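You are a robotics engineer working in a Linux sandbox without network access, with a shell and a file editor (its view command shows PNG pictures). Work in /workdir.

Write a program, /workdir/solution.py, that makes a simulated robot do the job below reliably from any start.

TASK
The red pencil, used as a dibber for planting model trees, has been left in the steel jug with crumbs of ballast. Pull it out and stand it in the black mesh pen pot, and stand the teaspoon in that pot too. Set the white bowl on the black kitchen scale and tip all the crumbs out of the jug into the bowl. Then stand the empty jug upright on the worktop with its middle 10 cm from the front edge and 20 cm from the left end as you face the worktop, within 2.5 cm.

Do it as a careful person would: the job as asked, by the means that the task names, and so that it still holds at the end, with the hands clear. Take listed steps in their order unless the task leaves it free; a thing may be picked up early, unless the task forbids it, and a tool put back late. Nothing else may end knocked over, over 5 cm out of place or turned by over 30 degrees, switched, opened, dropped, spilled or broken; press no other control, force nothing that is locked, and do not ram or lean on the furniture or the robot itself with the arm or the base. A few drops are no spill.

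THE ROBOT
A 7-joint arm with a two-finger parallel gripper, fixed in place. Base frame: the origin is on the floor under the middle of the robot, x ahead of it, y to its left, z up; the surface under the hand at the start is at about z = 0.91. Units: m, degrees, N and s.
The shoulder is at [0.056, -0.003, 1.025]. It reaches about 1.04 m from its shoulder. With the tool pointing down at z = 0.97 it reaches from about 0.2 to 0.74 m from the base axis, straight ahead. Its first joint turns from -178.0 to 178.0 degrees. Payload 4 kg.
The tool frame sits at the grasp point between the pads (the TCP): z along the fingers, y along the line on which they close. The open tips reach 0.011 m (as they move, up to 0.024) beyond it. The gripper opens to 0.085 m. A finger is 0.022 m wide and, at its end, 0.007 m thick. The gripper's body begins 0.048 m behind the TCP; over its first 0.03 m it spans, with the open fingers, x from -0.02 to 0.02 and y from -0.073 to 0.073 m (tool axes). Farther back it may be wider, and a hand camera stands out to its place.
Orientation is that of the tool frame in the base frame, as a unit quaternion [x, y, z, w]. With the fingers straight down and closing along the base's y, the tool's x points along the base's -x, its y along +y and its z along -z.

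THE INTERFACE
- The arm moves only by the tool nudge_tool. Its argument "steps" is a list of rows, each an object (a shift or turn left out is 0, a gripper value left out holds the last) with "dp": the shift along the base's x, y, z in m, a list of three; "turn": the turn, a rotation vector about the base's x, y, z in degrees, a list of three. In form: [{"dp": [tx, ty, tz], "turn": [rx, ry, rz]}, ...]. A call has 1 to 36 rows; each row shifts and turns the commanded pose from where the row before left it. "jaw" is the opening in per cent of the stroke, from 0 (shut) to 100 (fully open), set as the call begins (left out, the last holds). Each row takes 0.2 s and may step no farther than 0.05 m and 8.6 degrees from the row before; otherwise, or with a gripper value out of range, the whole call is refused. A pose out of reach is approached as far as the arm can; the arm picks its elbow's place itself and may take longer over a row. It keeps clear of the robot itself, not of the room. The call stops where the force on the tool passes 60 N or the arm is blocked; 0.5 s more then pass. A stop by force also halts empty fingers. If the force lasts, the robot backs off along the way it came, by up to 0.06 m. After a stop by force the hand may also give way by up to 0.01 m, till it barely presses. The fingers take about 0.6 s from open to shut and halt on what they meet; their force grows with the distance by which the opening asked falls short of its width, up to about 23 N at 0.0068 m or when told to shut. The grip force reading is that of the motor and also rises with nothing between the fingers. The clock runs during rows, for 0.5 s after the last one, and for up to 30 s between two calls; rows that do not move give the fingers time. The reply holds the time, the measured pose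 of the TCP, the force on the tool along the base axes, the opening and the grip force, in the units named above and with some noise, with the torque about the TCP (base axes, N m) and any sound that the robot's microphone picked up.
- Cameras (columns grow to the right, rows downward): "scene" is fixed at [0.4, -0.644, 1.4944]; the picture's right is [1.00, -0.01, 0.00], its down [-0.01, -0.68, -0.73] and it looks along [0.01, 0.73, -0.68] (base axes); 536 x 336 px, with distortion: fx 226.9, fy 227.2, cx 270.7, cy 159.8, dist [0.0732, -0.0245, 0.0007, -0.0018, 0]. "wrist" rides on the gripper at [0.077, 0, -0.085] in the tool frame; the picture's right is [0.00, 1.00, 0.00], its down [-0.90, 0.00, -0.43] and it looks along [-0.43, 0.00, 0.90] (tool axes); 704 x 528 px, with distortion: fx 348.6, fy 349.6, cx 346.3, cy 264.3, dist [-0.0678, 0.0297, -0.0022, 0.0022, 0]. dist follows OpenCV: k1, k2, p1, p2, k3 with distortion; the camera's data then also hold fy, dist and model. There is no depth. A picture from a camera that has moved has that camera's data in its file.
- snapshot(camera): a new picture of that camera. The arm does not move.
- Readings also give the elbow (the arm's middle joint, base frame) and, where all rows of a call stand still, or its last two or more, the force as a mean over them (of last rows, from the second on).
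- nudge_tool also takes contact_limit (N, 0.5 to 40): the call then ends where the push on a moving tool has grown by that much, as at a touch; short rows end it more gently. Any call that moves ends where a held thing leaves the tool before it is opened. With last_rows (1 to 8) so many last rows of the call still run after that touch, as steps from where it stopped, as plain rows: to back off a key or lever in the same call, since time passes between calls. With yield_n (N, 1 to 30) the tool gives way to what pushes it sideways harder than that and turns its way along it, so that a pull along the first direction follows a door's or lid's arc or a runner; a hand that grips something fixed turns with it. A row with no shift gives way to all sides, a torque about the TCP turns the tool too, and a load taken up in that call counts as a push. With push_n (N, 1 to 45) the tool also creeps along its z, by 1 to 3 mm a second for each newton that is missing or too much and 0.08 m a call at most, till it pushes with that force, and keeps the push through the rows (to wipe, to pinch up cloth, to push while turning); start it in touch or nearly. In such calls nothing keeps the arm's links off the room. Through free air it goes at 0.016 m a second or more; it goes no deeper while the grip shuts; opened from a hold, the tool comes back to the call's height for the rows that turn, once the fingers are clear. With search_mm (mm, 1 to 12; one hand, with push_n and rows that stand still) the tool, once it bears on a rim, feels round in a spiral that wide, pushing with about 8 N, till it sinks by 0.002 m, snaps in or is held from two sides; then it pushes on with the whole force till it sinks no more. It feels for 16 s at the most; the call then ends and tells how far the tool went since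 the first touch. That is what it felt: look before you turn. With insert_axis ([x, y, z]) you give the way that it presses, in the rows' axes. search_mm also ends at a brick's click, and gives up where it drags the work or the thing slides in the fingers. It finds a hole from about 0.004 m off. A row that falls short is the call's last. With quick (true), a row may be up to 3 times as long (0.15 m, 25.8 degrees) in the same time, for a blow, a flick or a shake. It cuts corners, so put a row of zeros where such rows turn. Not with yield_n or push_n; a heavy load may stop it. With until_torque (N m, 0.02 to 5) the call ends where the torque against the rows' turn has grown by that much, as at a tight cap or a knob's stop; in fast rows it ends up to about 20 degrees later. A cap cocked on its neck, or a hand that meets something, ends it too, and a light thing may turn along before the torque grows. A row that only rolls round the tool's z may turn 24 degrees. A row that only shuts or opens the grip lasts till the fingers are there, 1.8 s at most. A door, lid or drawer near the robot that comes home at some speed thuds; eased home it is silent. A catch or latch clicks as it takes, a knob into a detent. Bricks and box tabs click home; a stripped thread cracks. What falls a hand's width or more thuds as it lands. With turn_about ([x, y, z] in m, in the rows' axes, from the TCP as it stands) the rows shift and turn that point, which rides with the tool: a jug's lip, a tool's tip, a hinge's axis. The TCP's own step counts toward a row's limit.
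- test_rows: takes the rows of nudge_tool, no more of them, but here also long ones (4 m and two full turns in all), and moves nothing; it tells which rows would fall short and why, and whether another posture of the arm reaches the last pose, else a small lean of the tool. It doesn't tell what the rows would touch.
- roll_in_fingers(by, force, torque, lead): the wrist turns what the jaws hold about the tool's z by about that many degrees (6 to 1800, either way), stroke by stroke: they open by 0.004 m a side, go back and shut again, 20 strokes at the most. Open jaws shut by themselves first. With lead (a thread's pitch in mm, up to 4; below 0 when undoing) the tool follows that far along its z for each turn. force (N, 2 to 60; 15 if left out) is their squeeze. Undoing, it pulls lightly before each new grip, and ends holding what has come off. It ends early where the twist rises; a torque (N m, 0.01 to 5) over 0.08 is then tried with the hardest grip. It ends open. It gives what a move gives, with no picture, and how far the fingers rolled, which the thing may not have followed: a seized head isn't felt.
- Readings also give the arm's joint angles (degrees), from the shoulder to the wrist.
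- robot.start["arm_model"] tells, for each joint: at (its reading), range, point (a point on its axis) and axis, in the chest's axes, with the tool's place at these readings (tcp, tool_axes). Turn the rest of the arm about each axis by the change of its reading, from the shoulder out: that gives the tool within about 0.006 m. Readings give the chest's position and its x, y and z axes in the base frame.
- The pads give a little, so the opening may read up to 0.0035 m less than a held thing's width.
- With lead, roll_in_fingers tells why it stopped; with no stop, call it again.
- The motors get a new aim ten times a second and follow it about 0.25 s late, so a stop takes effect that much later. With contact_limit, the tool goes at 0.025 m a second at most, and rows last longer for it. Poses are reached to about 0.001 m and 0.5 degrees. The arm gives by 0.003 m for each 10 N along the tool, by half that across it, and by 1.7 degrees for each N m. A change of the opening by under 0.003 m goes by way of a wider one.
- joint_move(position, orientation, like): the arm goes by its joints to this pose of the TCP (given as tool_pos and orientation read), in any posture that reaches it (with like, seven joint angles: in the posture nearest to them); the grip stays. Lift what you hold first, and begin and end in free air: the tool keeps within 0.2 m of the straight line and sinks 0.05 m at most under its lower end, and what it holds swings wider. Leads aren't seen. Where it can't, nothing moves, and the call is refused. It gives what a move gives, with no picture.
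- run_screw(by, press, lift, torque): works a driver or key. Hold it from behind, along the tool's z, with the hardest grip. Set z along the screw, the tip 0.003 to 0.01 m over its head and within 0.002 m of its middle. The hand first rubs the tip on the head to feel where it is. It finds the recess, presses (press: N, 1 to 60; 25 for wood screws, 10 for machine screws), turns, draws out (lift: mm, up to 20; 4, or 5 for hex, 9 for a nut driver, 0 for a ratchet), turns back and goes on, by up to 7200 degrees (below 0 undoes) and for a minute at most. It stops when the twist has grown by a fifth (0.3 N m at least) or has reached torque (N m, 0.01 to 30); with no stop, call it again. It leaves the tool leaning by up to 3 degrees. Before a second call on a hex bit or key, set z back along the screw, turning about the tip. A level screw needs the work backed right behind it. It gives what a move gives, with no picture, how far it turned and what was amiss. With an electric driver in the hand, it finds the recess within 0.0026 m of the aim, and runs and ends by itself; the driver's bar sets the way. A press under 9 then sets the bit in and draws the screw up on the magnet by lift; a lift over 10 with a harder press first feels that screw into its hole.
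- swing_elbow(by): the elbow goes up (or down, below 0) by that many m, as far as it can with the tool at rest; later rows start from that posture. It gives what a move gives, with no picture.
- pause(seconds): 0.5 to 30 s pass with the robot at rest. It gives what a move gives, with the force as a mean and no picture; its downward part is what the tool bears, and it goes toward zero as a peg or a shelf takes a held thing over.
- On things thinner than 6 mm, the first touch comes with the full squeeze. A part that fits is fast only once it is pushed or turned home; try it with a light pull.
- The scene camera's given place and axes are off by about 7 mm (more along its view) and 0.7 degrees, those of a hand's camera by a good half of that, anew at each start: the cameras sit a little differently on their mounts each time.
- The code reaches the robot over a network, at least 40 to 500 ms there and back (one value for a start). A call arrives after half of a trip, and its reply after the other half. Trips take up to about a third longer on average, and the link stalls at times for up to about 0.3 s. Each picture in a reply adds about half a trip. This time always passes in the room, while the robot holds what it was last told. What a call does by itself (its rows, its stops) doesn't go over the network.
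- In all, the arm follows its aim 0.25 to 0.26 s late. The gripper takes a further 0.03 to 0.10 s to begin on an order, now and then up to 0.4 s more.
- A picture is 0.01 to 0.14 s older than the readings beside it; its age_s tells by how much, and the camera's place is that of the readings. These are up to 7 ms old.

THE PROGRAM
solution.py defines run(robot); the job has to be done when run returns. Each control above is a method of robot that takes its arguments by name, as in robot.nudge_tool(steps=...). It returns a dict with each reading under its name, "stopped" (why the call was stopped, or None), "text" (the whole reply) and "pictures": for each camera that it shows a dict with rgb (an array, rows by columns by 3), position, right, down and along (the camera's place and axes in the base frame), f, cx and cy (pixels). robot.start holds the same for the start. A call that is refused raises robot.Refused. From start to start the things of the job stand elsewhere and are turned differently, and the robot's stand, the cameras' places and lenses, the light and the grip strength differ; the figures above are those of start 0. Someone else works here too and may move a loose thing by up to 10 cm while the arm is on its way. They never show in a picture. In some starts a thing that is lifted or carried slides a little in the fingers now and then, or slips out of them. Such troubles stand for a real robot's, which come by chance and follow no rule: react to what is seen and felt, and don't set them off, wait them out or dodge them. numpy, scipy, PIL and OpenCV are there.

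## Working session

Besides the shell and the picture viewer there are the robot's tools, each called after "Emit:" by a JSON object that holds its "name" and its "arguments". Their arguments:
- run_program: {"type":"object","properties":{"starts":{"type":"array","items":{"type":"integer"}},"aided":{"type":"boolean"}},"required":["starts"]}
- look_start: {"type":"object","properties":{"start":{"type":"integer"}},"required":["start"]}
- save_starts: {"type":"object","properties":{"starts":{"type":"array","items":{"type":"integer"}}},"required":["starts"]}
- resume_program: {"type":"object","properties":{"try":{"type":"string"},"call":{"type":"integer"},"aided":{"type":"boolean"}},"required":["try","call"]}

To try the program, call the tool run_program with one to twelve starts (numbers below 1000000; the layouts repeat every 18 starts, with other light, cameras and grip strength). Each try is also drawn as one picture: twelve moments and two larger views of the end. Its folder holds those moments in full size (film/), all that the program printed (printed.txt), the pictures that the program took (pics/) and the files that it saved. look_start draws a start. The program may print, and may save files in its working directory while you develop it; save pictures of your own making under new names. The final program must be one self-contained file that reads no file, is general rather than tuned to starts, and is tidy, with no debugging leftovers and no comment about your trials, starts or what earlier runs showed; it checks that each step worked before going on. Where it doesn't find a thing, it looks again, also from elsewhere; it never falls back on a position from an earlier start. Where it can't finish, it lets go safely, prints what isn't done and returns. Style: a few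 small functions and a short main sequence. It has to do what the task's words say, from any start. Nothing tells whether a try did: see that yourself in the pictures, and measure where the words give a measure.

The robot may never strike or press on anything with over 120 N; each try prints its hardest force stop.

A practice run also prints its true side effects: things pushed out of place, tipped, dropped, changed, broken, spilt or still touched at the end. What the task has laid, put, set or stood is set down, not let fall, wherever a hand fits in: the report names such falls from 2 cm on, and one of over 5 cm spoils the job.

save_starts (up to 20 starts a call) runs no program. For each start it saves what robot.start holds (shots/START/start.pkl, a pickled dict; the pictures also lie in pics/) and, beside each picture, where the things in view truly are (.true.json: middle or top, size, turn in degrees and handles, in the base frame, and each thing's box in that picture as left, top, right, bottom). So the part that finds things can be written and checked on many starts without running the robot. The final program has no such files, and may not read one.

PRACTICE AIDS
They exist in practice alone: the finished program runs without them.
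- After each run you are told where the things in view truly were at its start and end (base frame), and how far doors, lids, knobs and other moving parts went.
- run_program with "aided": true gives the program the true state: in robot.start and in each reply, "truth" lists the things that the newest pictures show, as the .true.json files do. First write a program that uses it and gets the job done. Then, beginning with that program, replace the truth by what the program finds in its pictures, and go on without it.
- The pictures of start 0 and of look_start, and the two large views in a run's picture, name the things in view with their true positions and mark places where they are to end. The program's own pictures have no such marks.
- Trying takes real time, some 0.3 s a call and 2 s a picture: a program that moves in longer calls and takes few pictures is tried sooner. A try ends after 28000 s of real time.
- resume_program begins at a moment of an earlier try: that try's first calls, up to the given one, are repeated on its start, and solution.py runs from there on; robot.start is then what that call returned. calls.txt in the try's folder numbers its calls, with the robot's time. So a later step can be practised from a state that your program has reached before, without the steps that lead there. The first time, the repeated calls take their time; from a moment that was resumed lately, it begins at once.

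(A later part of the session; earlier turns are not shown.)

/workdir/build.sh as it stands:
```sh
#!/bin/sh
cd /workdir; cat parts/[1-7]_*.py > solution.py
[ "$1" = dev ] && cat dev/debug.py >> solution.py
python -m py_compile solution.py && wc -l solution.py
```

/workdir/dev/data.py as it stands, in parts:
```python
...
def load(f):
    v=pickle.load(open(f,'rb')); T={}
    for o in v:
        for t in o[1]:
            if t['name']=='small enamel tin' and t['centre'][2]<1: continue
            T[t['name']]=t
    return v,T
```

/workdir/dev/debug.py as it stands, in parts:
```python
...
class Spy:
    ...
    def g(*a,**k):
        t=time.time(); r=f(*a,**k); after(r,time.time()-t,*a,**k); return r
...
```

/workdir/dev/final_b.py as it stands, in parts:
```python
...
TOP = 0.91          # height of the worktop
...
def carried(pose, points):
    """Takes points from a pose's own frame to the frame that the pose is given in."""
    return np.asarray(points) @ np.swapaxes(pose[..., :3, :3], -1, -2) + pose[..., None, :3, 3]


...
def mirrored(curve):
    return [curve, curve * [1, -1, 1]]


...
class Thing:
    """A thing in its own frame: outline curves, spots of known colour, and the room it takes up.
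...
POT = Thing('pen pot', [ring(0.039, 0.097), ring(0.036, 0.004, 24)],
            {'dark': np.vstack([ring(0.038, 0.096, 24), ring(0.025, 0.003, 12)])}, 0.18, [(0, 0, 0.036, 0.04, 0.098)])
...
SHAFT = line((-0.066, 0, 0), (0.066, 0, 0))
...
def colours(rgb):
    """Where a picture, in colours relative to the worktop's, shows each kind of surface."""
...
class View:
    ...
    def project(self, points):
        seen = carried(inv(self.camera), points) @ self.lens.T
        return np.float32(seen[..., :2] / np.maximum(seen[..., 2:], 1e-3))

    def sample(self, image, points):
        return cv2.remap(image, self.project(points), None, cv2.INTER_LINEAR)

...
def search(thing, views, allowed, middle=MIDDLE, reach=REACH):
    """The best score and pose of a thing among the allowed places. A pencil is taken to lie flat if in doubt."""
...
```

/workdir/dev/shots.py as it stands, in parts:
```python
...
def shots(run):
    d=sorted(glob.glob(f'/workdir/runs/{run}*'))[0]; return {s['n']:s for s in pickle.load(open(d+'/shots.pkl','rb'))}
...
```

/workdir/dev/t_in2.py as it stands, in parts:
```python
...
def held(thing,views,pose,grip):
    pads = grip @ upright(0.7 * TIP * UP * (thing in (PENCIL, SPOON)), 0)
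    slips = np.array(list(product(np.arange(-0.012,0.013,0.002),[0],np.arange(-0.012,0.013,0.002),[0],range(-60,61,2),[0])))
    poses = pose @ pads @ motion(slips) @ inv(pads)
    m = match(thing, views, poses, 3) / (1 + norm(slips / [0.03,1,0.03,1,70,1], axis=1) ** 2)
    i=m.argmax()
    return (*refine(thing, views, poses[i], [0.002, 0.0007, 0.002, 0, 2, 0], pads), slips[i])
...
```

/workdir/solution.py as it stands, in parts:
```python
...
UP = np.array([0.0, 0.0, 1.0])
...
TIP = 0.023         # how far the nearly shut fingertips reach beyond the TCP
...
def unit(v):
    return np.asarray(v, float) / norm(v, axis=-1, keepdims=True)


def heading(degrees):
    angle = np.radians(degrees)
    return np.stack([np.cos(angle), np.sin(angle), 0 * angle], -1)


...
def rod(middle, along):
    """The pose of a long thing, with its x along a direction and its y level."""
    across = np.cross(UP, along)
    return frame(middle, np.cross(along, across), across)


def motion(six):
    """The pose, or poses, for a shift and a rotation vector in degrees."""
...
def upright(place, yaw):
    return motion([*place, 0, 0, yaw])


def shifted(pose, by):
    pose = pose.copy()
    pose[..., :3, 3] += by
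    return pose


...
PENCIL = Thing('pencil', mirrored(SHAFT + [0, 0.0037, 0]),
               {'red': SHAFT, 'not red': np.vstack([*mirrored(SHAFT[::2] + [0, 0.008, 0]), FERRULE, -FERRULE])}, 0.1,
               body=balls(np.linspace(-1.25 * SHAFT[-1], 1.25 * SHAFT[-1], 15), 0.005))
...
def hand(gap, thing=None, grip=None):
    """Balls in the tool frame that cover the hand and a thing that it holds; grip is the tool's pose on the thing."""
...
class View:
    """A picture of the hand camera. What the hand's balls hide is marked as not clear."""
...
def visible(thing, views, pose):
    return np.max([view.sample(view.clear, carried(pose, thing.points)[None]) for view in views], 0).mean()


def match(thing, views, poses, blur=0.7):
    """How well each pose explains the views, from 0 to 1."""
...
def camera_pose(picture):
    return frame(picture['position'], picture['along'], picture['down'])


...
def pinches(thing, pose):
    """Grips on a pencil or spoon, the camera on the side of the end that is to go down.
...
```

View /tmp/a.png

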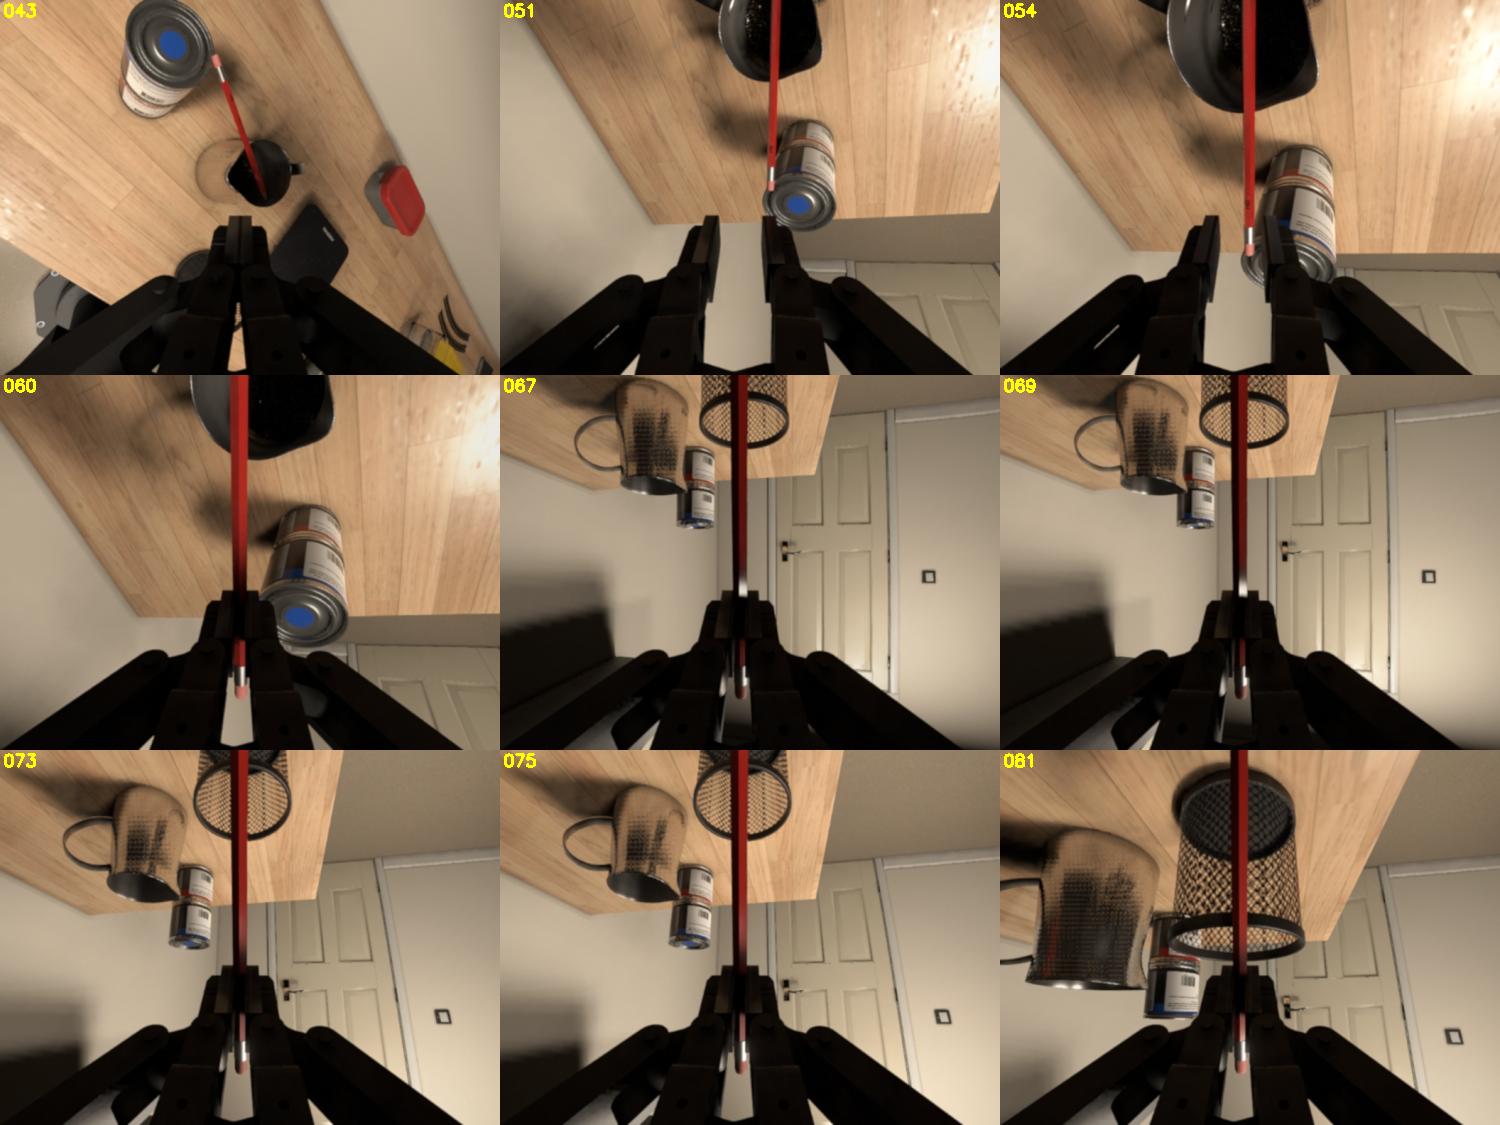

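```bash
cd /workdir/dev && ls; cat shots.py; cat ed.py; ls ../runs/*/shots.pkl | wc -l; cd /workdir && ./build.sh && cat > dev/sw909.py <<'E'
import sys,json,pickle; sys.path.insert(0,'/workdir')
from solution import *
from PIL import Image
sh=pickle.load(open('/workdir/runs/045_start909/shots.pkl','rb'))[10]
mount,wood=sh['mount'],sh['wood']
pic0=sh['pic']; nominal=inv(sh['tool'])@camera_pose(pic0)
def view(n,gap):
    j=json.load(open(f'/workdir/runs/044_start909/pics/{n}_wrist.json')); j['rgb']=np.array(Image.open(f'/workdir/runs/044_start909/pics/{n}_wrist.png').convert('RGB'))
    tool=camera_pose(j)@inv(nominal)
    return View(j,tool,mount,wood,hand(gap)),tool
pose=rod(np.array([.572,.284,1.032]),heading(-103)*np.cos(np.radians(17))-UP*np.sin(np.radians(17)))
v,tool=view('054',.022)
near=inv(pose)@tool
print('tool on pencil at near',np.round(near[:3,3]*1e3), np.round(near[:3,2],2))
cands=[]
for grip,gap,st in pinches(PENCIL,pose):
    for c,s in st:
        t=pose@s; n=shifted(t,0.045*unit(UP-t[:3,2]))
        cands.append((norm((n-tool)[:3,3])+0.1*norm((n-tool)[:3,:3]),grip))
cands.sort(key=lambda a:a[0]); grip=cands[0][1]; print(cands[0][0],cands[1][0],np.round(grip[:3,3]*1e3),np.degrees(np.arccos(-grip[2,2])))
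pickle.dump((grip,[view(n,.0065) for n in ('060','067','073')]),open('/tmp/sw909.pkl','wb'))
for n in ('060','067','073'):
    v,tool=view(n,.0065); p=tool@inv(grip); pads=grip@upright(0.7*TIP*UP,0)
    a=np.arange(-60,61,2); sl=np.outer(a,[0,0,0,0,1,0]); poses=p@pads@motion(sl)@inv(pads)
    s=match(PENCIL,[v],poses,2.5); s2=s/(1+(a/90)**2)
    print(n,'best',a[s2.argmax()],round(s2.max(),3),'nominal',round(s2[30],3),'trigger',s2.max()>1.3*s2[30]+.03)
    print('  ',' '.join(f'{x}:{y:.2f}/{visible(PENCIL,[v],q):.2f}' for x,y,q in list(zip(a,s,poses))[::3]))
E
OMP_NUM_THREADS=1 python dev/sw909.py
```

```text
common.py
data.py
dbg.py
debug.py
drop.py
e1.py
e2.py
e3.py
e4.py
e5.py
e6.py
e7.py
e8.py
e9.py
ed.py
ends.py
final_a.py
final_b.py
injug.py
lg.sh
mounts.pkl
plan.py
plan2.py
s8.pkl
seq.py
shots.py
t8.py
t_15.py
t_c.py
t_cal.py
t_cal2.py
t_com.py
t_conf.py
t_corner.py
t_corner2.py
t_e7.py
t_f.py
t_find.py
t_hand.py
t_held.py
t_hue.py
t_in.py
t_in2.py
t_in3.py
t_inpot.py
t_inpot2.py
t_j2.py
t_j3.py
t_j4.py
t_jug.py
t_map.py
t_mount.py
t_mount2.py
t_pen.py
t_pj.py
t_pj2.py
t_pj3.py
t_pot.py
t_prof.py
t_route.py
t_scale.py
t_shape.py
t_sp.py
t_sp2.py
t_sp3.py
t_sp4.py
t_spoon.py
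t_steel.py
v0.py
import sys,pickle,glob
for f in ('1_geometry','2_things','3_vision'): exec(open(f'/workdir/parts/{f}.py').read())
np.set_printoptions(precision=1,suppress=True,linewidth=200)
BY={t.name:t for t in (*THINGS,SPOON_TOP)}
def shots(run):
    d=sorted(glob.glob(f'/workdir/runs/{run}*'))[0]; return {s['n']:s for s in pickle.load(open(d+'/shots.pkl','rb'))}
def view(s,masked=True):
    pic=dict(s['pic']); pic['rgb']=cv2.imdecode(pic['rgb'],1)
    return View(pic,s['tool'],s['mount'],s['wood'],hand(s['gap'],*((BY[s['load'][0]],s['load'][1]) if s['load'] and masked else ())))
def show(v,items=(),mask=False,text=''):
    im=np.uint8(np.clip(v.rgb*[165,126,90],0,255))[...,::-1].copy()
    if mask: im[v.clear<0.5]+=np.uint8([40,0,0])
    for i,pts in enumerate(items):
        for p in v.project(pts): 
            if abs(p).max()<2000: cv2.circle(im,np.int32(p*16),20,[(0,255,0),(255,255,0),(255,0,255)][min(i,2)],-1,cv2.LINE_AA,4)
    cv2.putText(im,text,(5,22),0,0.8,(0,255,255),2); return im
def sheet(ims,cols=3,scale=0.7,out='/tmp/a.png'):
    ims=[cv2.resize(i,None,fx=scale,fy=scale,interpolation=cv2.INTER_AREA) for i in ims]
    while len(ims)%cols: ims.append(np.zeros_like(ims[0]))
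    cv2.imwrite(out,np.vstack([np.hstack(ims[i:i+cols]) for i in range(0,len(ims),cols)]))
if __name__=='__main__':
    S=shots(sys.argv[1]); ims=[]
    for n in map(int,sys.argv[2:]):
        s=S[min(S,key=lambda k:abs(k-n))]; it=[np.vstack([carried(p,BY[k].points) for k,p in s["poses"].items() if k in BY]+[np.zeros((1,3))])]
        if s['load']: it.append(carried(s['tool']@inv(s['load'][1]),BY[s['load'][0]].points))
        ims.append(show(view(s),it,text=str(s['n'])))
    sheet(ims,3 if len(ims)!=4 else 2,0.7)
G,T,V,A,E,P,S=[f'/workdir/parts/{n}.py' for n in ('1_geometry','2_things','3_vision','4_arm','5_eye','6_plans','7_steps')]
D='/workdir/dev/debug.py'
def sub(p,a,b):
    s=open(p).read(); assert s.count(a)==1,(p,a,s.count(a)); open(p,'w').write(s.replace(a,b))
def between(p,a,b,new):
    s=open(p).read(); i=s.index(a); j=s.index(b,i) if b else len(s); open(p,'w').write(s[:i]+new+s[j:])
53
1125 solution.py
tool on pencil at near [-55. -10.  59.] [ 0.1   0.25 -0.96]
0.00526159737950397 0.013519993072580325 [-44.   0.  15.] 4.999999999999992
060 best -16 0.214 nominal 0.169 trigger False
   -60:0.13/0.69 -54:0.13/0.69 -48:0.15/0.73 -42:0.15/0.73 -36:0.16/0.73 -30:0.17/0.73 -24:0.17/0.73 -18:0.21/0.73 -12:0.21/0.69 -6:0.19/0.62 0:0.17/0.62 6:0.14/0.58 12:0.11/0.58 18:0.09/0.54 24:0.08/0.54 30:0.07/0.54 36:0.06/0.50 42:0.05/0.50 48:0.03/0.42 54:0.02/0.23 60:0.00/0.00
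067 best -16 0.181 nominal 0.111 trigger True
   -60:0.15/0.69 -54:0.15/0.69 -48:0.16/0.73 -42:0.16/0.73 -36:0.16/0.73 -30:0.16/0.73 -24:0.16/0.73 -18:0.18/0.73 -12:0.17/0.69 -6:0.14/0.62 0:0.11/0.62 6:0.09/0.58 12:0.07/0.58 18:0.06/0.54 24:0.04/0.54 30:0.03/0.54 36:0.03/0.50 42:0.02/0.50 48:0.02/0.42 54:0.01/0.23 60:0.00/0.00
073 best -16 0.2 nominal 0.133 trigger False
   -60:0.17/0.69 -54:0.17/0.69 -48:0.17/0.73 -42:0.18/0.73 -36:0.17/0.73 -30:0.17/0.73 -24:0.17/0.73 -18:0.20/0.73 -12:0.19/0.69 -6:0.16/0.62 0:0.13/0.62 6:0.10/0.58 12:0.08/0.58 18:0.07/0.54 24:0.06/0.54 30:0.05/0.54 36:0.04/0.50 42:0.04/0.50 48:0.02/0.42 54:0.01/0.23 60:0.00/0.00
```

```bash
cd /workdir/dev && cat > sw_data.py <<'E'
import sys,pickle,glob
from shots import *
out=[]
for d in sorted(glob.glob('/workdir/runs/*/shots.pkl')):
    try: S=pickle.load(open(d,'rb'))
    except Exception as e: print(d,e); continue
    first=None; last=None
    for s in S:
        if s.get('load') and s['load'][0]=='pencil' and 'pencil' in s['truth']:
            s['run']=d.split('/')[-2]; s['first']=s['load'][1] if first is None else first; first=s['first']; out.append(s)
        elif not s.get('load'): first=None
pickle.dump(out,open('/tmp/held.pkl','wb')); print(len(out)); print(out[0]['truth']['pencil'])
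for s in out[:400]:
    t=s['truth']['pencil']; g=s['first']; p=s['tool']@inv(g)
    lo,hi=t['foot_top_z']; 
    print(s['run'],s['n'],np.round(g[:3,3]*1e3),round(np.degrees(np.arccos(-g[2,2]))),'same' if np.allclose(g,s['load'][1]) else 'CHANGED',np.round(carried(inv(p),[t['centre']])[0]*1e3,1),round(np.degrees(np.arcsin(abs(p[2,0])))),round((hi-lo)*1e3),t.get('tilt'))
E
OMP_NUM_THREADS=1 python sw_data.py | awk 'NR<4 || NR%2==0' | cut -c1-400 | head -130
```

```text
223
{'name': 'pencil', 'centre': [0.667, 0.348, 0.95], 'size': [0.172, 0.008, 0.008], 'yaw': -132.0, 'tilt': 93, 'foot_top_z': [0.946, 0.955]}
015_start4 45 [67. -0. 20.] 35 same [-1.8  1.1 -3.4] 0 9 93
015_start4 49 [67. -0. 20.] 35 CHANGED [-2.   1.  -3.1] 19 64 95
015_start4 57 [67. -0. 20.] 35 CHANGED [-1.7  0.4 -3.7] 76 169 92
016_start4 45 [-67.   0.  20.] 35 same [ 3.9  1.4 -2.1] 0 10 103
016_start4 56 [-67.   0.  20.] 35 same [ 4.3  0.3 -2.6] 76 169 93
016_start4 62 [-67.   0.  20.] 35 same [ 4.   0.3 -2.6] 76 169 93
016_start6 47 [-37.   0.  15.] 25 same [-4.9 -0.5 -1.9] 9 45 40
016_start6 54 [-37.   0.  15.] 25 same [-2.9 -0.4 -3.5] 76 171 81
017_start15 95 [-83.   0.  19.] 45 same [-9.  -0.2 -1.7] 0 10 70
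017_start15 106 [-83.   0.  19.] 45 same [-7.   0.2 -4.7] 76 170 92
017_start6 43 [-37.   0.  15.] 25 same [-6.2 -0.4 -1.5] 18 66 21
017_start6 52 [-37.   0.  15.] 25 same [-5.1 -0.5 -3.4] 76 171 81
024_start15 51 [-48.   0.  22.] 15 same [ 5.3 -0.6 -0.2] 0 9 98
024_start15 57 [-48.   0.  22.] 15 same [ 5.1 -0.2 -0.8] 76 169 92
024_start15 65 [-48.   0.  22.] 15 same [ 5.7 -0.1 -3.9] 76 171 92
024_start15 171 [-68.   0.  16.] 35 same [ 9.7  0.1 -1.7] 69 167 93
024_start15 177 [-68.   0.  16.] 35 same [ 9.2 -0.6 -1.6] 76 171 91
024_start15 231 [68. -0. 22.] 35 same [-4.  -0.2 -3.3] 76 170 92
024_start15 237 [68. -0. 22.] 35 same [-3.6  0.2 -4.8] 19 77 98
024_start15 243 [68. -0. 22.] 35 same [-4.   0.4 -7.6] 76 171 91
024_start6 47 [-38.   0.  16.] 25 same [-3.9  0.1 -4.1] 76 170 80
024_start6 53 [-38.   0.  16.] 25 same [-3.7 -0.  -5.1] 9 47 41
024_start6 59 [-38.   0.  16.] 25 same [-2.9 -0.2 -6.5] 76 171 82
025_start10 53 [-81.   0.  16.] 35 same [-4.4 -0.5 -1.3] 76 168 76
025_start10 60 [-81.   0.  16.] 35 same [-4.5 -0.4 -1.3] 76 168 76
025_start15 59 [48. -0. 22.] 15 same [-5.  -0.5 -0.5] 68 163 95
025_start15 66 [48. -0. 22.] 15 same [-4.9 -0.7 -0.3] 68 163 95
026_start12 53 [41. -0. 16.] 35 same [-4.9 -0.4 -1.1] 76 169 77
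026_start12 60 [41. -0. 16.] 35 same [-5.6  0.2 -0.5] 76 169 78
032_start15 58 [38. -0. 22.] 25 same [ 2.8  0.4 -3.6] 68 166 93
032_start15 65 [38. -0. 22.] 25 same [ 3.  -0.  -2.9] 68 166 93
032_start3 58 [38. -0. 22.] 25 same [-2.1  0.5 -0.6] 76 169 90
032_start3 65 [38. -0. 22.] 25 same [-2.5  0.7 -0.3] 76 168 90
032_start8 119 [-68.   0.  22.] 35 same [ 2.1  1.1 -0.9] 0 9 99
032_start8 125 [-68.   0.  22.] 35 same [ 2.4 -0.  -3.1] 76 170 92
035_start0 50 [-68.   0.  22.] 35 same [ 3.2 -0.1 -0.5] 0 12 114
035_start0 58 [-68.   0.  22.] 35 same [ 3.4  0.9 -1.5] 68 164 94
035_start2 87 [-30.   0.  21.] 5 same [5.1 0.1 0.2] 0 12 137
035_start2 93 [-30.   0.  21.] 5 same [ 5.3 -0.3  0.1] 76 169 101
035_start4 50 [68. -0. 22.] 35 same [-3.6  0.6 -0.8] 0 10 102
035_start4 58 [68. -0. 22.] 35 same [-3.5 -0.1 -0.3] 68 163 95
035_start4 64 [68. -0. 22.] 35 same [-3.1 -0.7  0.3] 76 169 93
035_start8 88 [68. -0. 22.] 35 same [-1.6  0.2 -0.3] 0 10 102
035_start8 94 [68. -0. 22.] 35 same [-1.5 -0.1  0. ] 76 170 93
036_start37 49 [55. -0. 22.] 35 same [-3.2  0.1  0.8] 0 9 96
036_start37 58 [55. -0. 22.] 35 same [-3.4 -0.4  0.2] 68 163 93
036_start37 64 [55. -0. 22.] 35 same [-3.3  0.3 -0.4] 76 169 92
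036_start37 70 [55. -0. 22.] 35 same [-3.   0.1  0.4] 76 169 92
036_start41 53 [68. -0. 22.] 35 same [-4.2 -0.3 -0.4] 0 10 101
036_start41 61 [68. -0. 22.] 35 same [-4.5 -0.2 -0.8] 68 163 95
036_start41 67 [68. -0. 22.] 35 same [-4.2 -0.3 -0.1] 76 169 93
036_start41 73 [68. -0. 22.] 35 same [-4.3 -0.2 -0.9] 76 170 93
036_start43 50 [68. -0. 22.] 35 same [-4.3  0.2 -0.7] 0 9 102
036_start43 103 [61. -0. 22.] 15 same [-6.3 -0.3  0.1] 68 162 95
036_start43 110 [61. -0. 22.] 15 same [-6.6 -0.1  2.7] 68 161 95
036_start45 55 [-38.   0.  16.] 25 same [-5.2 -0.3 -3.9] 68 164 74
036_start45 62 [-38.   0.  16.] 25 same [-4.7 -0.  -4. ] 68 164 74
036_start47 58 [68. -0. 22.] 35 same [-4.2  0.1 -0.4] 76 169 92
036_start47 65 [68. -0. 22.] 35 same [-4.3  0.6  0. ] 76 168 92
036_start48 54 [41. -0. 16.] 35 same [-7.7  0.  -0.9] 68 164 71
036_start48 60 [41. -0. 16.] 35 same [-7.9  0.4 -0.4] 68 164 71
037_start38 56 [-48.   0.  22.] 15 same [ 5.   0.7 -1.7] 68 164 95
037_start38 63 [-48.   0.  22.] 15 same [ 5.4  1.  -1.6] 68 163 95
037_start39 58 [38. -0. 22.] 25 same [-2.8 -0.5 -0.9] 76 169 93
037_start39 65 [38. -0. 22.] 25 same [-3.3  0.  -1. ] 76 169 93
037_start42 52 [-38.   0.  16.] 25 same [-3.3  0.2 -0.3] 68 166 75
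037_start42 59 [-38.   0.  16.] 25 same [-2.3 -0.1  0.2] 68 165 75
037_start46 55 [-81.   0.  16.] 35 same [-4.6  0.3 -1.6] 76 168 77
037_start46 62 [-81.   0.  16.] 35 same [-4.9 -0.1 -1.4] 76 168 77
037_start49 140 [-68.   0.  22.] 35 same [ 3.6 -1.  -0.9] 0 8 179
037_start49 146 [-68.   0.  22.] 35 same [ 3.4 -0.3 -0.2] 76 170 102
037_start50 96 [52. -0. 22.] 25 same [-4.  -0.6 -0.5] 0 10 103
037_start50 102 [52. -0. 22.] 25 same [-4.3 -0.2 -0.9] 68 163 96
037_start52 72 [30. -0. 21.] 5 same [-2.9 -0.1 -0.2] 0 10 163
037_start52 78 [30. -0. 21.] 5 same [-3.4  0.3 -0. ] 76 170 103
037_start53 49 [-48.   0.  16.] 15 same [-4.8  0.6 -0.5] 25 83 28
037_start53 56 [-48.   0.  16.] 15 same [-4.3 -0.3 -1.4] 68 165 71
039_start100 48 [-81.   0.  16.] 35 same [-4.8  0.4  0.6] 60 149 58
039_start100 54 [-81.   0.  16.] 35 same [-5.1  0.2  0.6] 76 168 77
039_start118 47 [-81.   0.  16.] 35 same [-7.3 -0.  -0.5] 57 147 57
039_start118 53 [-81.   0.  16.] 35 same [-8.3 -0.4 -0.3] 76 169 77
039_start136 48 [-81.   0.  16.] 35 same [-5.7  0.1 -2.6] 57 147 56
039_start136 54 [-81.   0.  16.] 35 same [-6.  -0.2 -2.5] 76 169 77
039_start82 48 [-81.   0.  16.] 35 same [-6.7  0.3 -1.5] 57 148 57
039_start82 54 [-81.   0.  16.] 35 same [-6.6 -0.1 -1.8] 76 169 78
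040_start0 48 [68. -0. 22.] 35 same [-4.9  0.5  0.1] 0 9 97
040_start0 55 [68. -0. 22.] 35 same [-4.7  0.2 -0. ] 78 170 84
040_start0 116 [-70.   0.  15.] 5 CHANGED [ -7.3   0.3 -14.4] 46 160 109
040_start0 123 [-70.   0.  15.] 5 CHANGED [ -7.1  -0.2 -14.7] 46 160 109
040_start1 51 [65. -0. 22.] 25 same [-4.9  1.3 -0.3] 78 170 78
040_start1 112 [-65.   0.   4.] 85 same [ 2.1 -0.7  2.3] 68 162 69
040_start1 119 [-65.   0.   4.] 85 same [ 2.3 -0.3  2.4] 76 168 74
040_start16 47 [68. -0. 22.] 35 same [-4.2 -0.6 -0.7] 0 10 103
040_start16 53 [68. -0. 22.] 35 same [-5.  -0.  -0.7] 78 171 83
040_start16 114 [-68.   0.  16.] 35 same [5.1 0.2 2.9] 76 167 93
040_start16 121 [-68.   0.  16.] 35 same [ 5.  -0.3  2.7] 76 166 94
040_start3 73 [57. -0. 21.] 5 same [-7.8 -0.1 -0.6] 70 165 110
040_start3 134 [-65.   0.   4.] 85 same [7.2 0.3 8.9] 70 155 118
040_start3 140 [-65.   0.   4.] 85 same [ 6.5 -0.2  9.4] 76 161 114
040_start4 46 [68. -0. 22.] 35 same [-4.  -0.  -0.5] 0 10 101
040_start4 52 [68. -0. 22.] 35 same [-5.  -0.9  0.2] 78 170 101
040_start4 111 [-68.   0.  16.] 35 same [ 3.  -0.2  3.1] 76 168 103
040_start4 118 [-68.   0.  16.] 35 same [2.3 0.3 2.7] 76 168 103
040_start8 88 [68. -0. 22.] 35 same [-4.7  0.4  0.1] 78 170 78
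043_start4 50 [68. -0. 22.] 35 same [-4.1  0.3 -0.6] 0 9 98
043_start4 58 [68. -0. 22.] 35 same [-4.7 -0.1 -5. ] 68 166 93
043_start4 64 [68. -0. 22.] 35 same [-5.1  0.1 -4.9] 76 171 91
043_start5 52 [68. -0. 22.] 35 same [-4.  -0.4  0.1] 0 11 101
043_start5 61 [68. -0. 22.] 35 same [-4.9 -0.5 -0.5] 68 163 95
043_start5 67 [68. -0. 22.] 35 same [-4.1 -0.3 -0.6] 76 169 93
045_start909 48 [-38.   0.  16.] 25 same [-5.3  0.2 -1.8] 16 60 20
045_start909 54 [-38.   0.  16.] 25 same [-5.  -0.2 -2.7] 68 166 75
```

```bash
cd /workdir && cat >> dev/sw909.py <<'E'
for n in ('067','073','081'):
    v,tool=view(n,.0065); p=tool@inv(grip); pads=grip@upright(0.7*TIP*UP,0)
    for a in (0,-8,-16):
        q=p@pads@motion([0,0,0,0,a,0])@inv(pads); print(n,a,'tip',np.round(carried(q,[[.083,0,0]])[0]*1e3))
v,tool=view('067',.0065)
np.set_printoptions(linewidth=220,precision=2,suppress=True)
for n in ('060','067','073'):
    v,tool=view(n,.0065)
    for row in (20,100,180,260):
        r=v.colours['red'][row,300:390]; print(n,row,r.sum(), np.round(v.rgb[row,320:360:2,0],1))
E
OMP_NUM_THREADS=1 python dev/sw909.py | tail -22
```

```text
   -60:0.17/0.69 -54:0.17/0.69 -48:0.17/0.73 -42:0.18/0.73 -36:0.17/0.73 -30:0.17/0.73 -24:0.17/0.73 -18:0.20/0.73 -12:0.19/0.69 -6:0.16/0.62 0:0.13/0.62 6:0.10/0.58 12:0.08/0.58 18:0.07/0.54 24:0.06/0.54 30:0.05/0.54 36:0.04/0.50 42:0.04/0.50 48:0.02/0.42 54:0.01/0.23 60:0.00/0.00
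067 0 tip [ 403.   17. 1042.]
067 -8 tip [ 406.   34. 1036.]
067 -16 tip [ 409.   51. 1033.]
073 0 tip [ 406.   45. 1059.]
073 -8 tip [ 409.   60. 1049.]
073 -16 tip [ 412.   75. 1041.]
081 0 tip [418. 114. 935.]
081 -8 tip [420. 128. 925.]
081 -16 tip [423. 144. 917.]
060 20 28.0 [0.4 0.5 0.8 0.8 0.8 0.8 0.8 0.9 1.1 1.2 1.1 1.1 1.1 1.1 0.9 0.3 0.  0.1 0.  0. ]
060 100 28.0 [0.2 0.3 0.6 0.8 0.8 0.8 0.8 0.9 1.1 1.1 1.2 1.1 1.1 1.1 0.8 0.3 0.2 0.2 0.2 0.1]
060 180 24.0 [0.6 0.6 0.6 0.7 0.8 0.8 0.8 0.8 1.  1.1 1.1 1.1 1.1 1.1 0.8 0.6 0.6 0.6 0.6 0.6]
060 260 19.0 [1.1 1.1 1.1 1.  0.5 0.4 0.4 0.4 0.5 0.7 0.7 0.7 0.7 0.7 1.  1.1 1.1 1.1 1.1 1.1]
067 20 29.0 [0.2 0.2 0.1 0.2 0.2 0.2 0.2 0.3 0.6 0.7 0.7 0.6 0.6 0.6 0.5 0.2 0.1 0.1 0.1 0.1]
067 100 21.0 [0.8 0.7 0.5 0.1 0.1 0.1 0.1 0.2 0.5 0.6 0.6 0.6 0.6 0.6 0.5 0.2 0.2 0.2 0.3 0.3]
067 180 15.0 [0.8 0.8 0.8 0.4 0.1 0.1 0.1 0.2 0.4 0.6 0.6 0.6 0.6 0.5 0.8 0.9 0.9 0.9 0.9 0.9]
067 260 12.0 [0.9 0.9 0.9 0.8 0.2 0.1 0.1 0.1 0.3 0.5 0.5 0.5 0.5 0.5 0.9 1.  1.  1.  1.  1. ]
073 20 28.0 [0.3 0.3 0.3 0.3 0.3 0.3 0.3 0.5 0.9 0.9 0.9 0.9 0.9 0.9 0.7 0.3 0.2 0.2 0.2 0.3]
073 100 22.0 [1.1 1.  0.6 0.3 0.2 0.2 0.2 0.4 0.7 0.9 0.9 0.9 0.9 0.9 1.  0.8 1.1 1.3 1.2 1.1]
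073 180 19.0 [1.4 1.3 1.3 0.7 0.2 0.2 0.2 0.3 0.7 0.9 0.9 0.9 0.9 0.9 1.2 1.4 1.4 1.5 1.4 1.5]
073 260 18.0 [0.9 0.9 0.9 0.8 0.2 0.2 0.2 0.2 0.5 0.9 0.9 0.9 0.8 0.8 1.  1.  1.  1.  1.  1. ]
```

```bash
cd /workdir/dev && cat > sw_eval.py <<'E'
import sys,pickle
from shots import *
from multiprocessing import Pool
D=[s for s in pickle.load(open('/tmp/held.pkl','rb')) if s['run']>='024' and s['gap']>0.003]
A=np.arange(-100,101,2)
def variants(w):
    return Thing('pencil', mirrored(SHAFT + [0, w, 0]),PENCIL.spots,0.1)
def parts(thing,view,poses,blur):
    points, ahead = carried(poses, thing.points), carried(poses, thing.points + 0.001 * thing.tangents)
    along = view.project(ahead) - view.project(points)
    angle = 2 * np.arctan2(along[..., 1], along[..., 0])
    edge = view.sample(cv2.GaussianBlur(view.edges, None, blur), points)
    return edge[..., 0] * np.cos(angle) + edge[..., 1] * np.sin(angle), view.sample(view.clear,points)
def work(s):
    v=view(s,False); g=s['first']; p=s['tool']@inv(g); pads=g@upright(0.7*TIP*UP,0)
    c=carried(inv(p),[s['truth']['pencil']['centre']])[0]
    poses=p@pads@motion(np.outer(A,[0,0,0,0,1,0]))@inv(pads)
    zs=(inv(p)@poses)[:,2,3]; ok=abs(A)<60
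    true=A[ok][np.argmin(abs(zs[ok]-c[2]))]
    out=dict(run=s['run'],n=s['n'],true=true,c=c,grip=g,vis=np.array([visible(PENCIL,[v],q) for q in poses]))
    for w in (0.0034,0.0037):
        for b in (1.2,2.5):
            out[w,b]=match(variants(w),[v],poses,b)
            out['fit',w,b]=parts(variants(w),v,poses,b)
    for k,sp in dict(red=SHAFT,reddish=SHAFT).items():
        P=carried(poses,sp); out[k]=(v.sample(v.colours[k],P),v.sample(v.clear,P))
    P=carried(poses,PENCIL.spots['not red']); out['not red']=(v.sample(v.colours['not red'],P),v.sample(v.clear,P))
    return out
if __name__=='__main__':
    with Pool(8) as P: R=P.map(work,D)
    pickle.dump(R,open('/tmp/sw.pkl','wb')); print(len(R))
E
nproc; time OMP_NUM_THREADS=1 python sw_eval.py
cat > sw_eval2.py <<'E'
import pickle,numpy as np
from numpy.linalg import norm
R=pickle.load(open('/tmp/sw.pkl','rb')); A=np.arange(-100,101,2)
def wm(x,prior=1e-3,u=0): return ((x[0]*x[1]).sum(1)+prior*u)/(x[1].sum(1)+prior)
V={'cur':lambda r:r[.0037,2.5],'w34':lambda r:r[.0034,2.5],'w34b1':lambda r:r[.0034,1.2],
 'cur/vis':lambda r:r[.0037,2.5]/(r['vis']+.05),'w34/vis':lambda r:r[.0034,2.5]/(r['vis']+.05),'w34b1/vis':lambda r:r[.0034,1.2]/(r['vis']+.05),
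 'w34/vis2':lambda r:r[.0034,2.5]/(r['vis']+.05)**2,
 'norm34':lambda r:wm(r['fit',.0034,2.5],4)*wm(r['red'],2)*wm(r['not red'],2),
 'norm34b1':lambda r:wm(r['fit',.0034,1.2],4)*wm(r['red'],2)*wm(r['not red'],2),
 'norm37':lambda r:wm(r['fit',.0037,2.5],4)*wm(r['red'],2)*wm(r['not red'],2)}
for name,f in V.items():
    row=f'{name:10s}'
    for tilt in ((-10,20),(20,50)):
        rs=[r for r in R if tilt[0]<np.degrees(np.arccos(-r['grip'][2,2]))*np.sign(r['grip'][2,0]+1e-9)<tilt[1]]
        raw=[]; 
        res={d:[] for d in (0,-20,20,-40,40)}
        for r in rs:
            s=f(r)
            for d in res:
                b=(r['true']-d) if d else 0
                if not d and abs(r['true'])>9: continue
                m=abs(A-b)<=60; sc=s[m]/(1+((A[m]-b)/90)**2); nom=s[A==b][0]
                est=A[m][sc.argmax()] if sc.max()>1.3*nom+0.03 else b
                res[d].append(est-r['true'])
            raw.append(A[abs(A)<=60][(s/(1+(A/90)**2))[abs(A)<=60].argmax()]-r['true'])
        row+=f' | n{len(rs)} raw {np.median(raw):3.0f} sd {np.std(raw):4.1f} bad '+' '.join(f'{d}:{np.mean(np.abs(e)>11):.2f}' for d,e in res.items())
    print(row)
E
python sw_eval2.py
```

```text
2
200
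cur        | n38 raw  -2 sd 11.4 bad 0:0.06 -20:0.45 20:1.00 -40:0.29 40:1.00 | n154 raw   0 sd  8.5 bad 0:0.01 -20:0.22 20:0.81 -40:0.06 40:0.71
w34        | n38 raw  -1 sd 11.5 bad 0:0.03 -20:0.79 20:1.00 -40:0.32 40:1.00 | n154 raw   0 sd  8.5 bad 0:0.01 -20:0.25 20:0.70 -40:0.10 40:0.60
w34b1      | n38 raw   0 sd 11.6 bad 0:0.03 -20:0.53 20:0.76 -40:0.26 40:0.82 | n154 raw   0 sd  9.4 bad 0:0.01 -20:0.21 20:0.49 -40:0.10 40:0.39
cur/vis    | n38 raw  -4 sd 13.9 bad 0:0.03 -20:0.55 20:1.00 -40:0.16 40:1.00 | n154 raw   0 sd  9.8 bad 0:0.02 -20:0.18 20:0.86 -40:0.08 40:0.79
w34/vis    | n38 raw  -1 sd 10.6 bad 0:0.03 -20:0.82 20:0.97 -40:0.11 40:1.00 | n154 raw   0 sd  9.8 bad 0:0.01 -20:0.27 20:0.73 -40:0.09 40:0.75
w34b1/vis  | n38 raw   0 sd  9.8 bad 0:0.03 -20:0.47 20:0.74 -40:0.05 40:0.76 | n154 raw   0 sd  9.1 bad 0:0.03 -20:0.18 20:0.54 -40:0.09 40:0.44
w34/vis2   | n38 raw   2 sd  9.5 bad 0:0.03 -20:0.84 20:0.92 -40:0.61 40:0.97 | n154 raw   0 sd 10.1 bad 0:0.02 -20:0.47 20:0.81 -40:0.26 40:0.84
norm34     | n38 raw  -1 sd 10.2 bad 0:0.03 -20:0.82 20:0.39 -40:0.08 40:0.42 | n154 raw   0 sd 10.0 bad 0:0.03 -20:0.38 20:0.19 -40:0.10 40:0.29
norm34b1   | n38 raw   0 sd  9.6 bad 0:0.03 -20:0.45 20:0.34 -40:0.08 40:0.37 | n154 raw   2 sd  8.9 bad 0:0.05 -20:0.25 20:0.18 -40:0.10 40:0.21
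norm37     | n38 raw  -1 sd 10.2 bad 0:0.03 -20:0.45 20:0.47 -40:0.08 40:0.61 | n154 raw   0 sd  9.9 bad 0:0.05 -20:0.20 20:0.30 -40:0.08 40:0.44
real	0m15.708s
user	0m26.082s
sys	0m3.936s
```

```bash
cd /workdir/dev && cat > sw_eval3.py <<'E'
exec(open('sw_eval2.py').read().split('for name,f in V.items():')[0])
import sys
sys.argv=['x']
exec(open('sw_eval.py').read().split('D=[')[0]); exec('A=np.arange(-100,101,2)\n'+open('sw_eval.py').read().split('A=np.arange(-100,101,2)')[1].split("if __name__")[0])
sys.path.insert(0,'/workdir')
grip,vs=pickle.load(open('/tmp/sw909.pkl','rb'))
X=[]
for v,tool in vs:
    view=lambda s,m:v
    X.append(work(dict(first=grip,tool=tool,run='909',n=0,truth={'pencil':{'centre':(tool@inv(grip))[:3,3]}})))
R=[r for r in R if not r['run'].startswith('040')]
print('true',np.percentile([r['true'] for r in R],[0,2,10,50,90,98,100]))
m=abs(A)<=60
def est(s):
    sc=(s/(1+(A/90)**2))[m]; return A[m][sc.argmax()], sc.max()>1.3*s[A==0][0]+.03, sc.max()/max(s[A==0][0],1e-3)
for name,f in V.items():
    e=[(*est(f(r)),r) for r in R]
    err=np.array([a-r['true'] for a,t,_,r in e])
    print(f'{name:10s}',np.percentile(err,[0,2,10,50,90,98,100]),'909:',[(int(a),bool(t),round(float(q),2)) for a,t,q in map(est,map(f,X))])
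    print('      trig',[(r['run'][:3]+r['run'][9:],r['n'],int(r['true']),int(a),round(float(q),1)) for a,t,q,r in e if t])
E
OMP_NUM_THREADS=1 python sw_eval3.py
```

```text
true [-12.  -8.  -6.   0.   0.   0.   2.]
cur        [-52.  -42.2  -6.    0.    4.    6.   10. ] 909: [(-16, False, 1.27), (-16, True, 1.63), (-16, False, 1.51)]
      trig [('03643', 110, 2, -22, 1.7), ('03648', 60, 0, -18, 1.9), ('03753', 61, -2, -54, 1.8)]
w34        [-52.  -42.2  -6.    0.    4.    8.   16. ] 909: [(-16, False, 1.15), (-16, False, 1.42), (-16, False, 1.35)]
      trig [('03648', 60, 0, -18, 1.9), ('03753', 61, -2, -54, 1.7)]
w34b1      [-52.  -42.2  -6.    0.    4.    8.   16. ] 909: [(-10, False, 1.14), (-10, False, 1.4), (-16, False, 1.3)]
      trig [('0323', 65, 0, -46, 2.2), ('03648', 60, 0, -18, 1.9), ('03753', 61, -2, -54, 1.7)]
cur/vis    [-52.  -45.6 -15.6   0.    4.    6.   10. ] 909: [(-10, False, 1.12), (-16, False, 1.39), (-16, False, 1.28)]
      trig [('0323', 65, 0, -46, 1.7), ('03648', 60, 0, -18, 1.9), ('03742', 59, 0, -50, 1.8), ('03753', 61, -2, -54, 1.8)]
w34/vis    [-52. -44.  -6.   0.   4.   8.  10.] 909: [(-4, False, 1.05), (-10, False, 1.24), (-10, False, 1.15)]
      trig [('03648', 60, 0, -18, 1.9), ('03753', 61, -2, -54, 1.7)]
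w34b1/vis  [-52.  -42.2  -6.    0.    5.8   8.   16. ] 909: [(-4, False, 1.05), (-10, False, 1.29), (-10, False, 1.16)]
      trig [('0323', 53, 0, -36, 1.6), ('0323', 65, 0, -46, 2.4), ('03648', 60, 0, -18, 1.9), ('03742', 59, 0, -50, 1.8), ('03753', 61, -2, -54, 1.7)]
w34/vis2   [-52.  -44.   -6.    0.    5.8   8.   14. ] 909: [(-4, False, 1.05), (-6, False, 1.2), (-6, False, 1.12)]
      trig [('0323', 65, 0, -46, 1.9), ('03648', 60, 0, -18, 1.9), ('03742', 59, 0, -50, 1.7), ('03753', 61, -2, -54, 1.7)]
norm34     [-52.  -44.   -7.8   0.    4.    8.   10. ] 909: [(-4, False, 1.02), (-10, False, 1.22), (-8, False, 1.09)]
      trig [('02612', 60, 0, -20, 1.5), ('0323', 65, 0, -46, 1.9), ('0354', 69, 0, -12, 1.4), ('03648', 60, 0, -18, 2.3), ('03742', 59, 0, -50, 1.9), ('03753', 61, -2, -54, 1.5), ('0434', 69, -6, -10, 1.4)]
norm34b1   [-52.  -42.2  -6.    2.    6.    8.   10. ] 909: [(-4, False, 1.03), (-10, False, 1.26), (-6, False, 1.1)]
      trig [('02612', 60, 0, -20, 1.4), ('0323', 53, 0, -36, 1.8), ('0323', 65, 0, -46, 2.7), ('03648', 60, 0, -18, 2.4), ('03742', 59, 0, -50, 2.1), ('03753', 61, -2, -54, 1.6)]
norm37     [-52.  -44.   -7.8   0.    4.    6.   10. ] 909: [(-8, False, 1.07), (-12, False, 1.36), (-16, False, 1.21)]
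      trig [('02612', 60, 0, -20, 1.6), ('0323', 65, 0, -46, 1.9), ('0350', 63, 0, -6, 1.4), ('0354', 69, 0, -12, 1.4), ('03648', 60, 0, -18, 2.4), ('03742', 59, 0, -50, 2.1), ('03750', 107, 0, -26, 1.5), ('03753', 61, -2, -54, 1.7), ('0434', 69, -6, -10, 1.4), ('0435', 72, -2, -8, 1.4), ('045909', 59, -6, -50, 1.5)]
```

```bash
cd /workdir && cat > dev/p909.py <<'E'
exec(open('/workdir/dev/sw909.py').read().split("pose=rod")[0])
import glob
for f in sorted(glob.glob('/workdir/runs/044_start909/pics/*_wrist.png'))[6:75]:
    n=f.split('/')[-1][:3]; v,tool=view(n,.0065)
    if visible(POT,[v],upright([.43,.18,TOP],0))<0.5: continue
    s,p=search(POT,[v],lambda P:np.ones(len(P),bool),np.array([.43,.18,TOP]),(.1,.1))
    if s>0.18: print(n,round(s,2),np.round(p[:2,3]*1e3))
E
OMP_NUM_THREADS=1 python dev/p909.py
```

```text
033 0.31 [428. 161.]
038 0.32 [429. 160.]
067 0.22 [427. 158.]
069 0.21 [428. 159.]
073 0.21 [428. 159.]
075 0.2 [429. 160.]
081 0.33 [436. 209.]
087 0.21 [438. 209.]
092 0.26 [434. 213.]
100 0.31 [438. 211.]
136 0.18 [437. 211.]
153 0.26 [439. 212.]
157 0.4 [437. 212.]
161 0.27 [438. 212.]
170 0.26 [434. 212.]
174 0.27 [439. 211.]
178 0.39 [438. 212.]
182 0.26 [438. 212.]
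190 0.18 [437. 209.]
207 0.25 [439. 211.]
212 0.34 [437. 213.]
222 0.19 [438. 210.]
226 0.28 [434. 213.]
230 0.27 [439. 212.]
235 0.39 [437. 212.]
248 0.2 [437. 211.]
268 0.37 [437. 212.]
275 0.26 [439. 211.]
280 0.25 [437. 211.]
295 0.32 [438. 211.]
311 0.22 [438. 210.]
313 0.22 [437. 209.]
318 0.28 [438. 209.]
325 0.25 [437. 210.]
329 0.32 [437. 213.]
333 0.24 [437. 210.]
```

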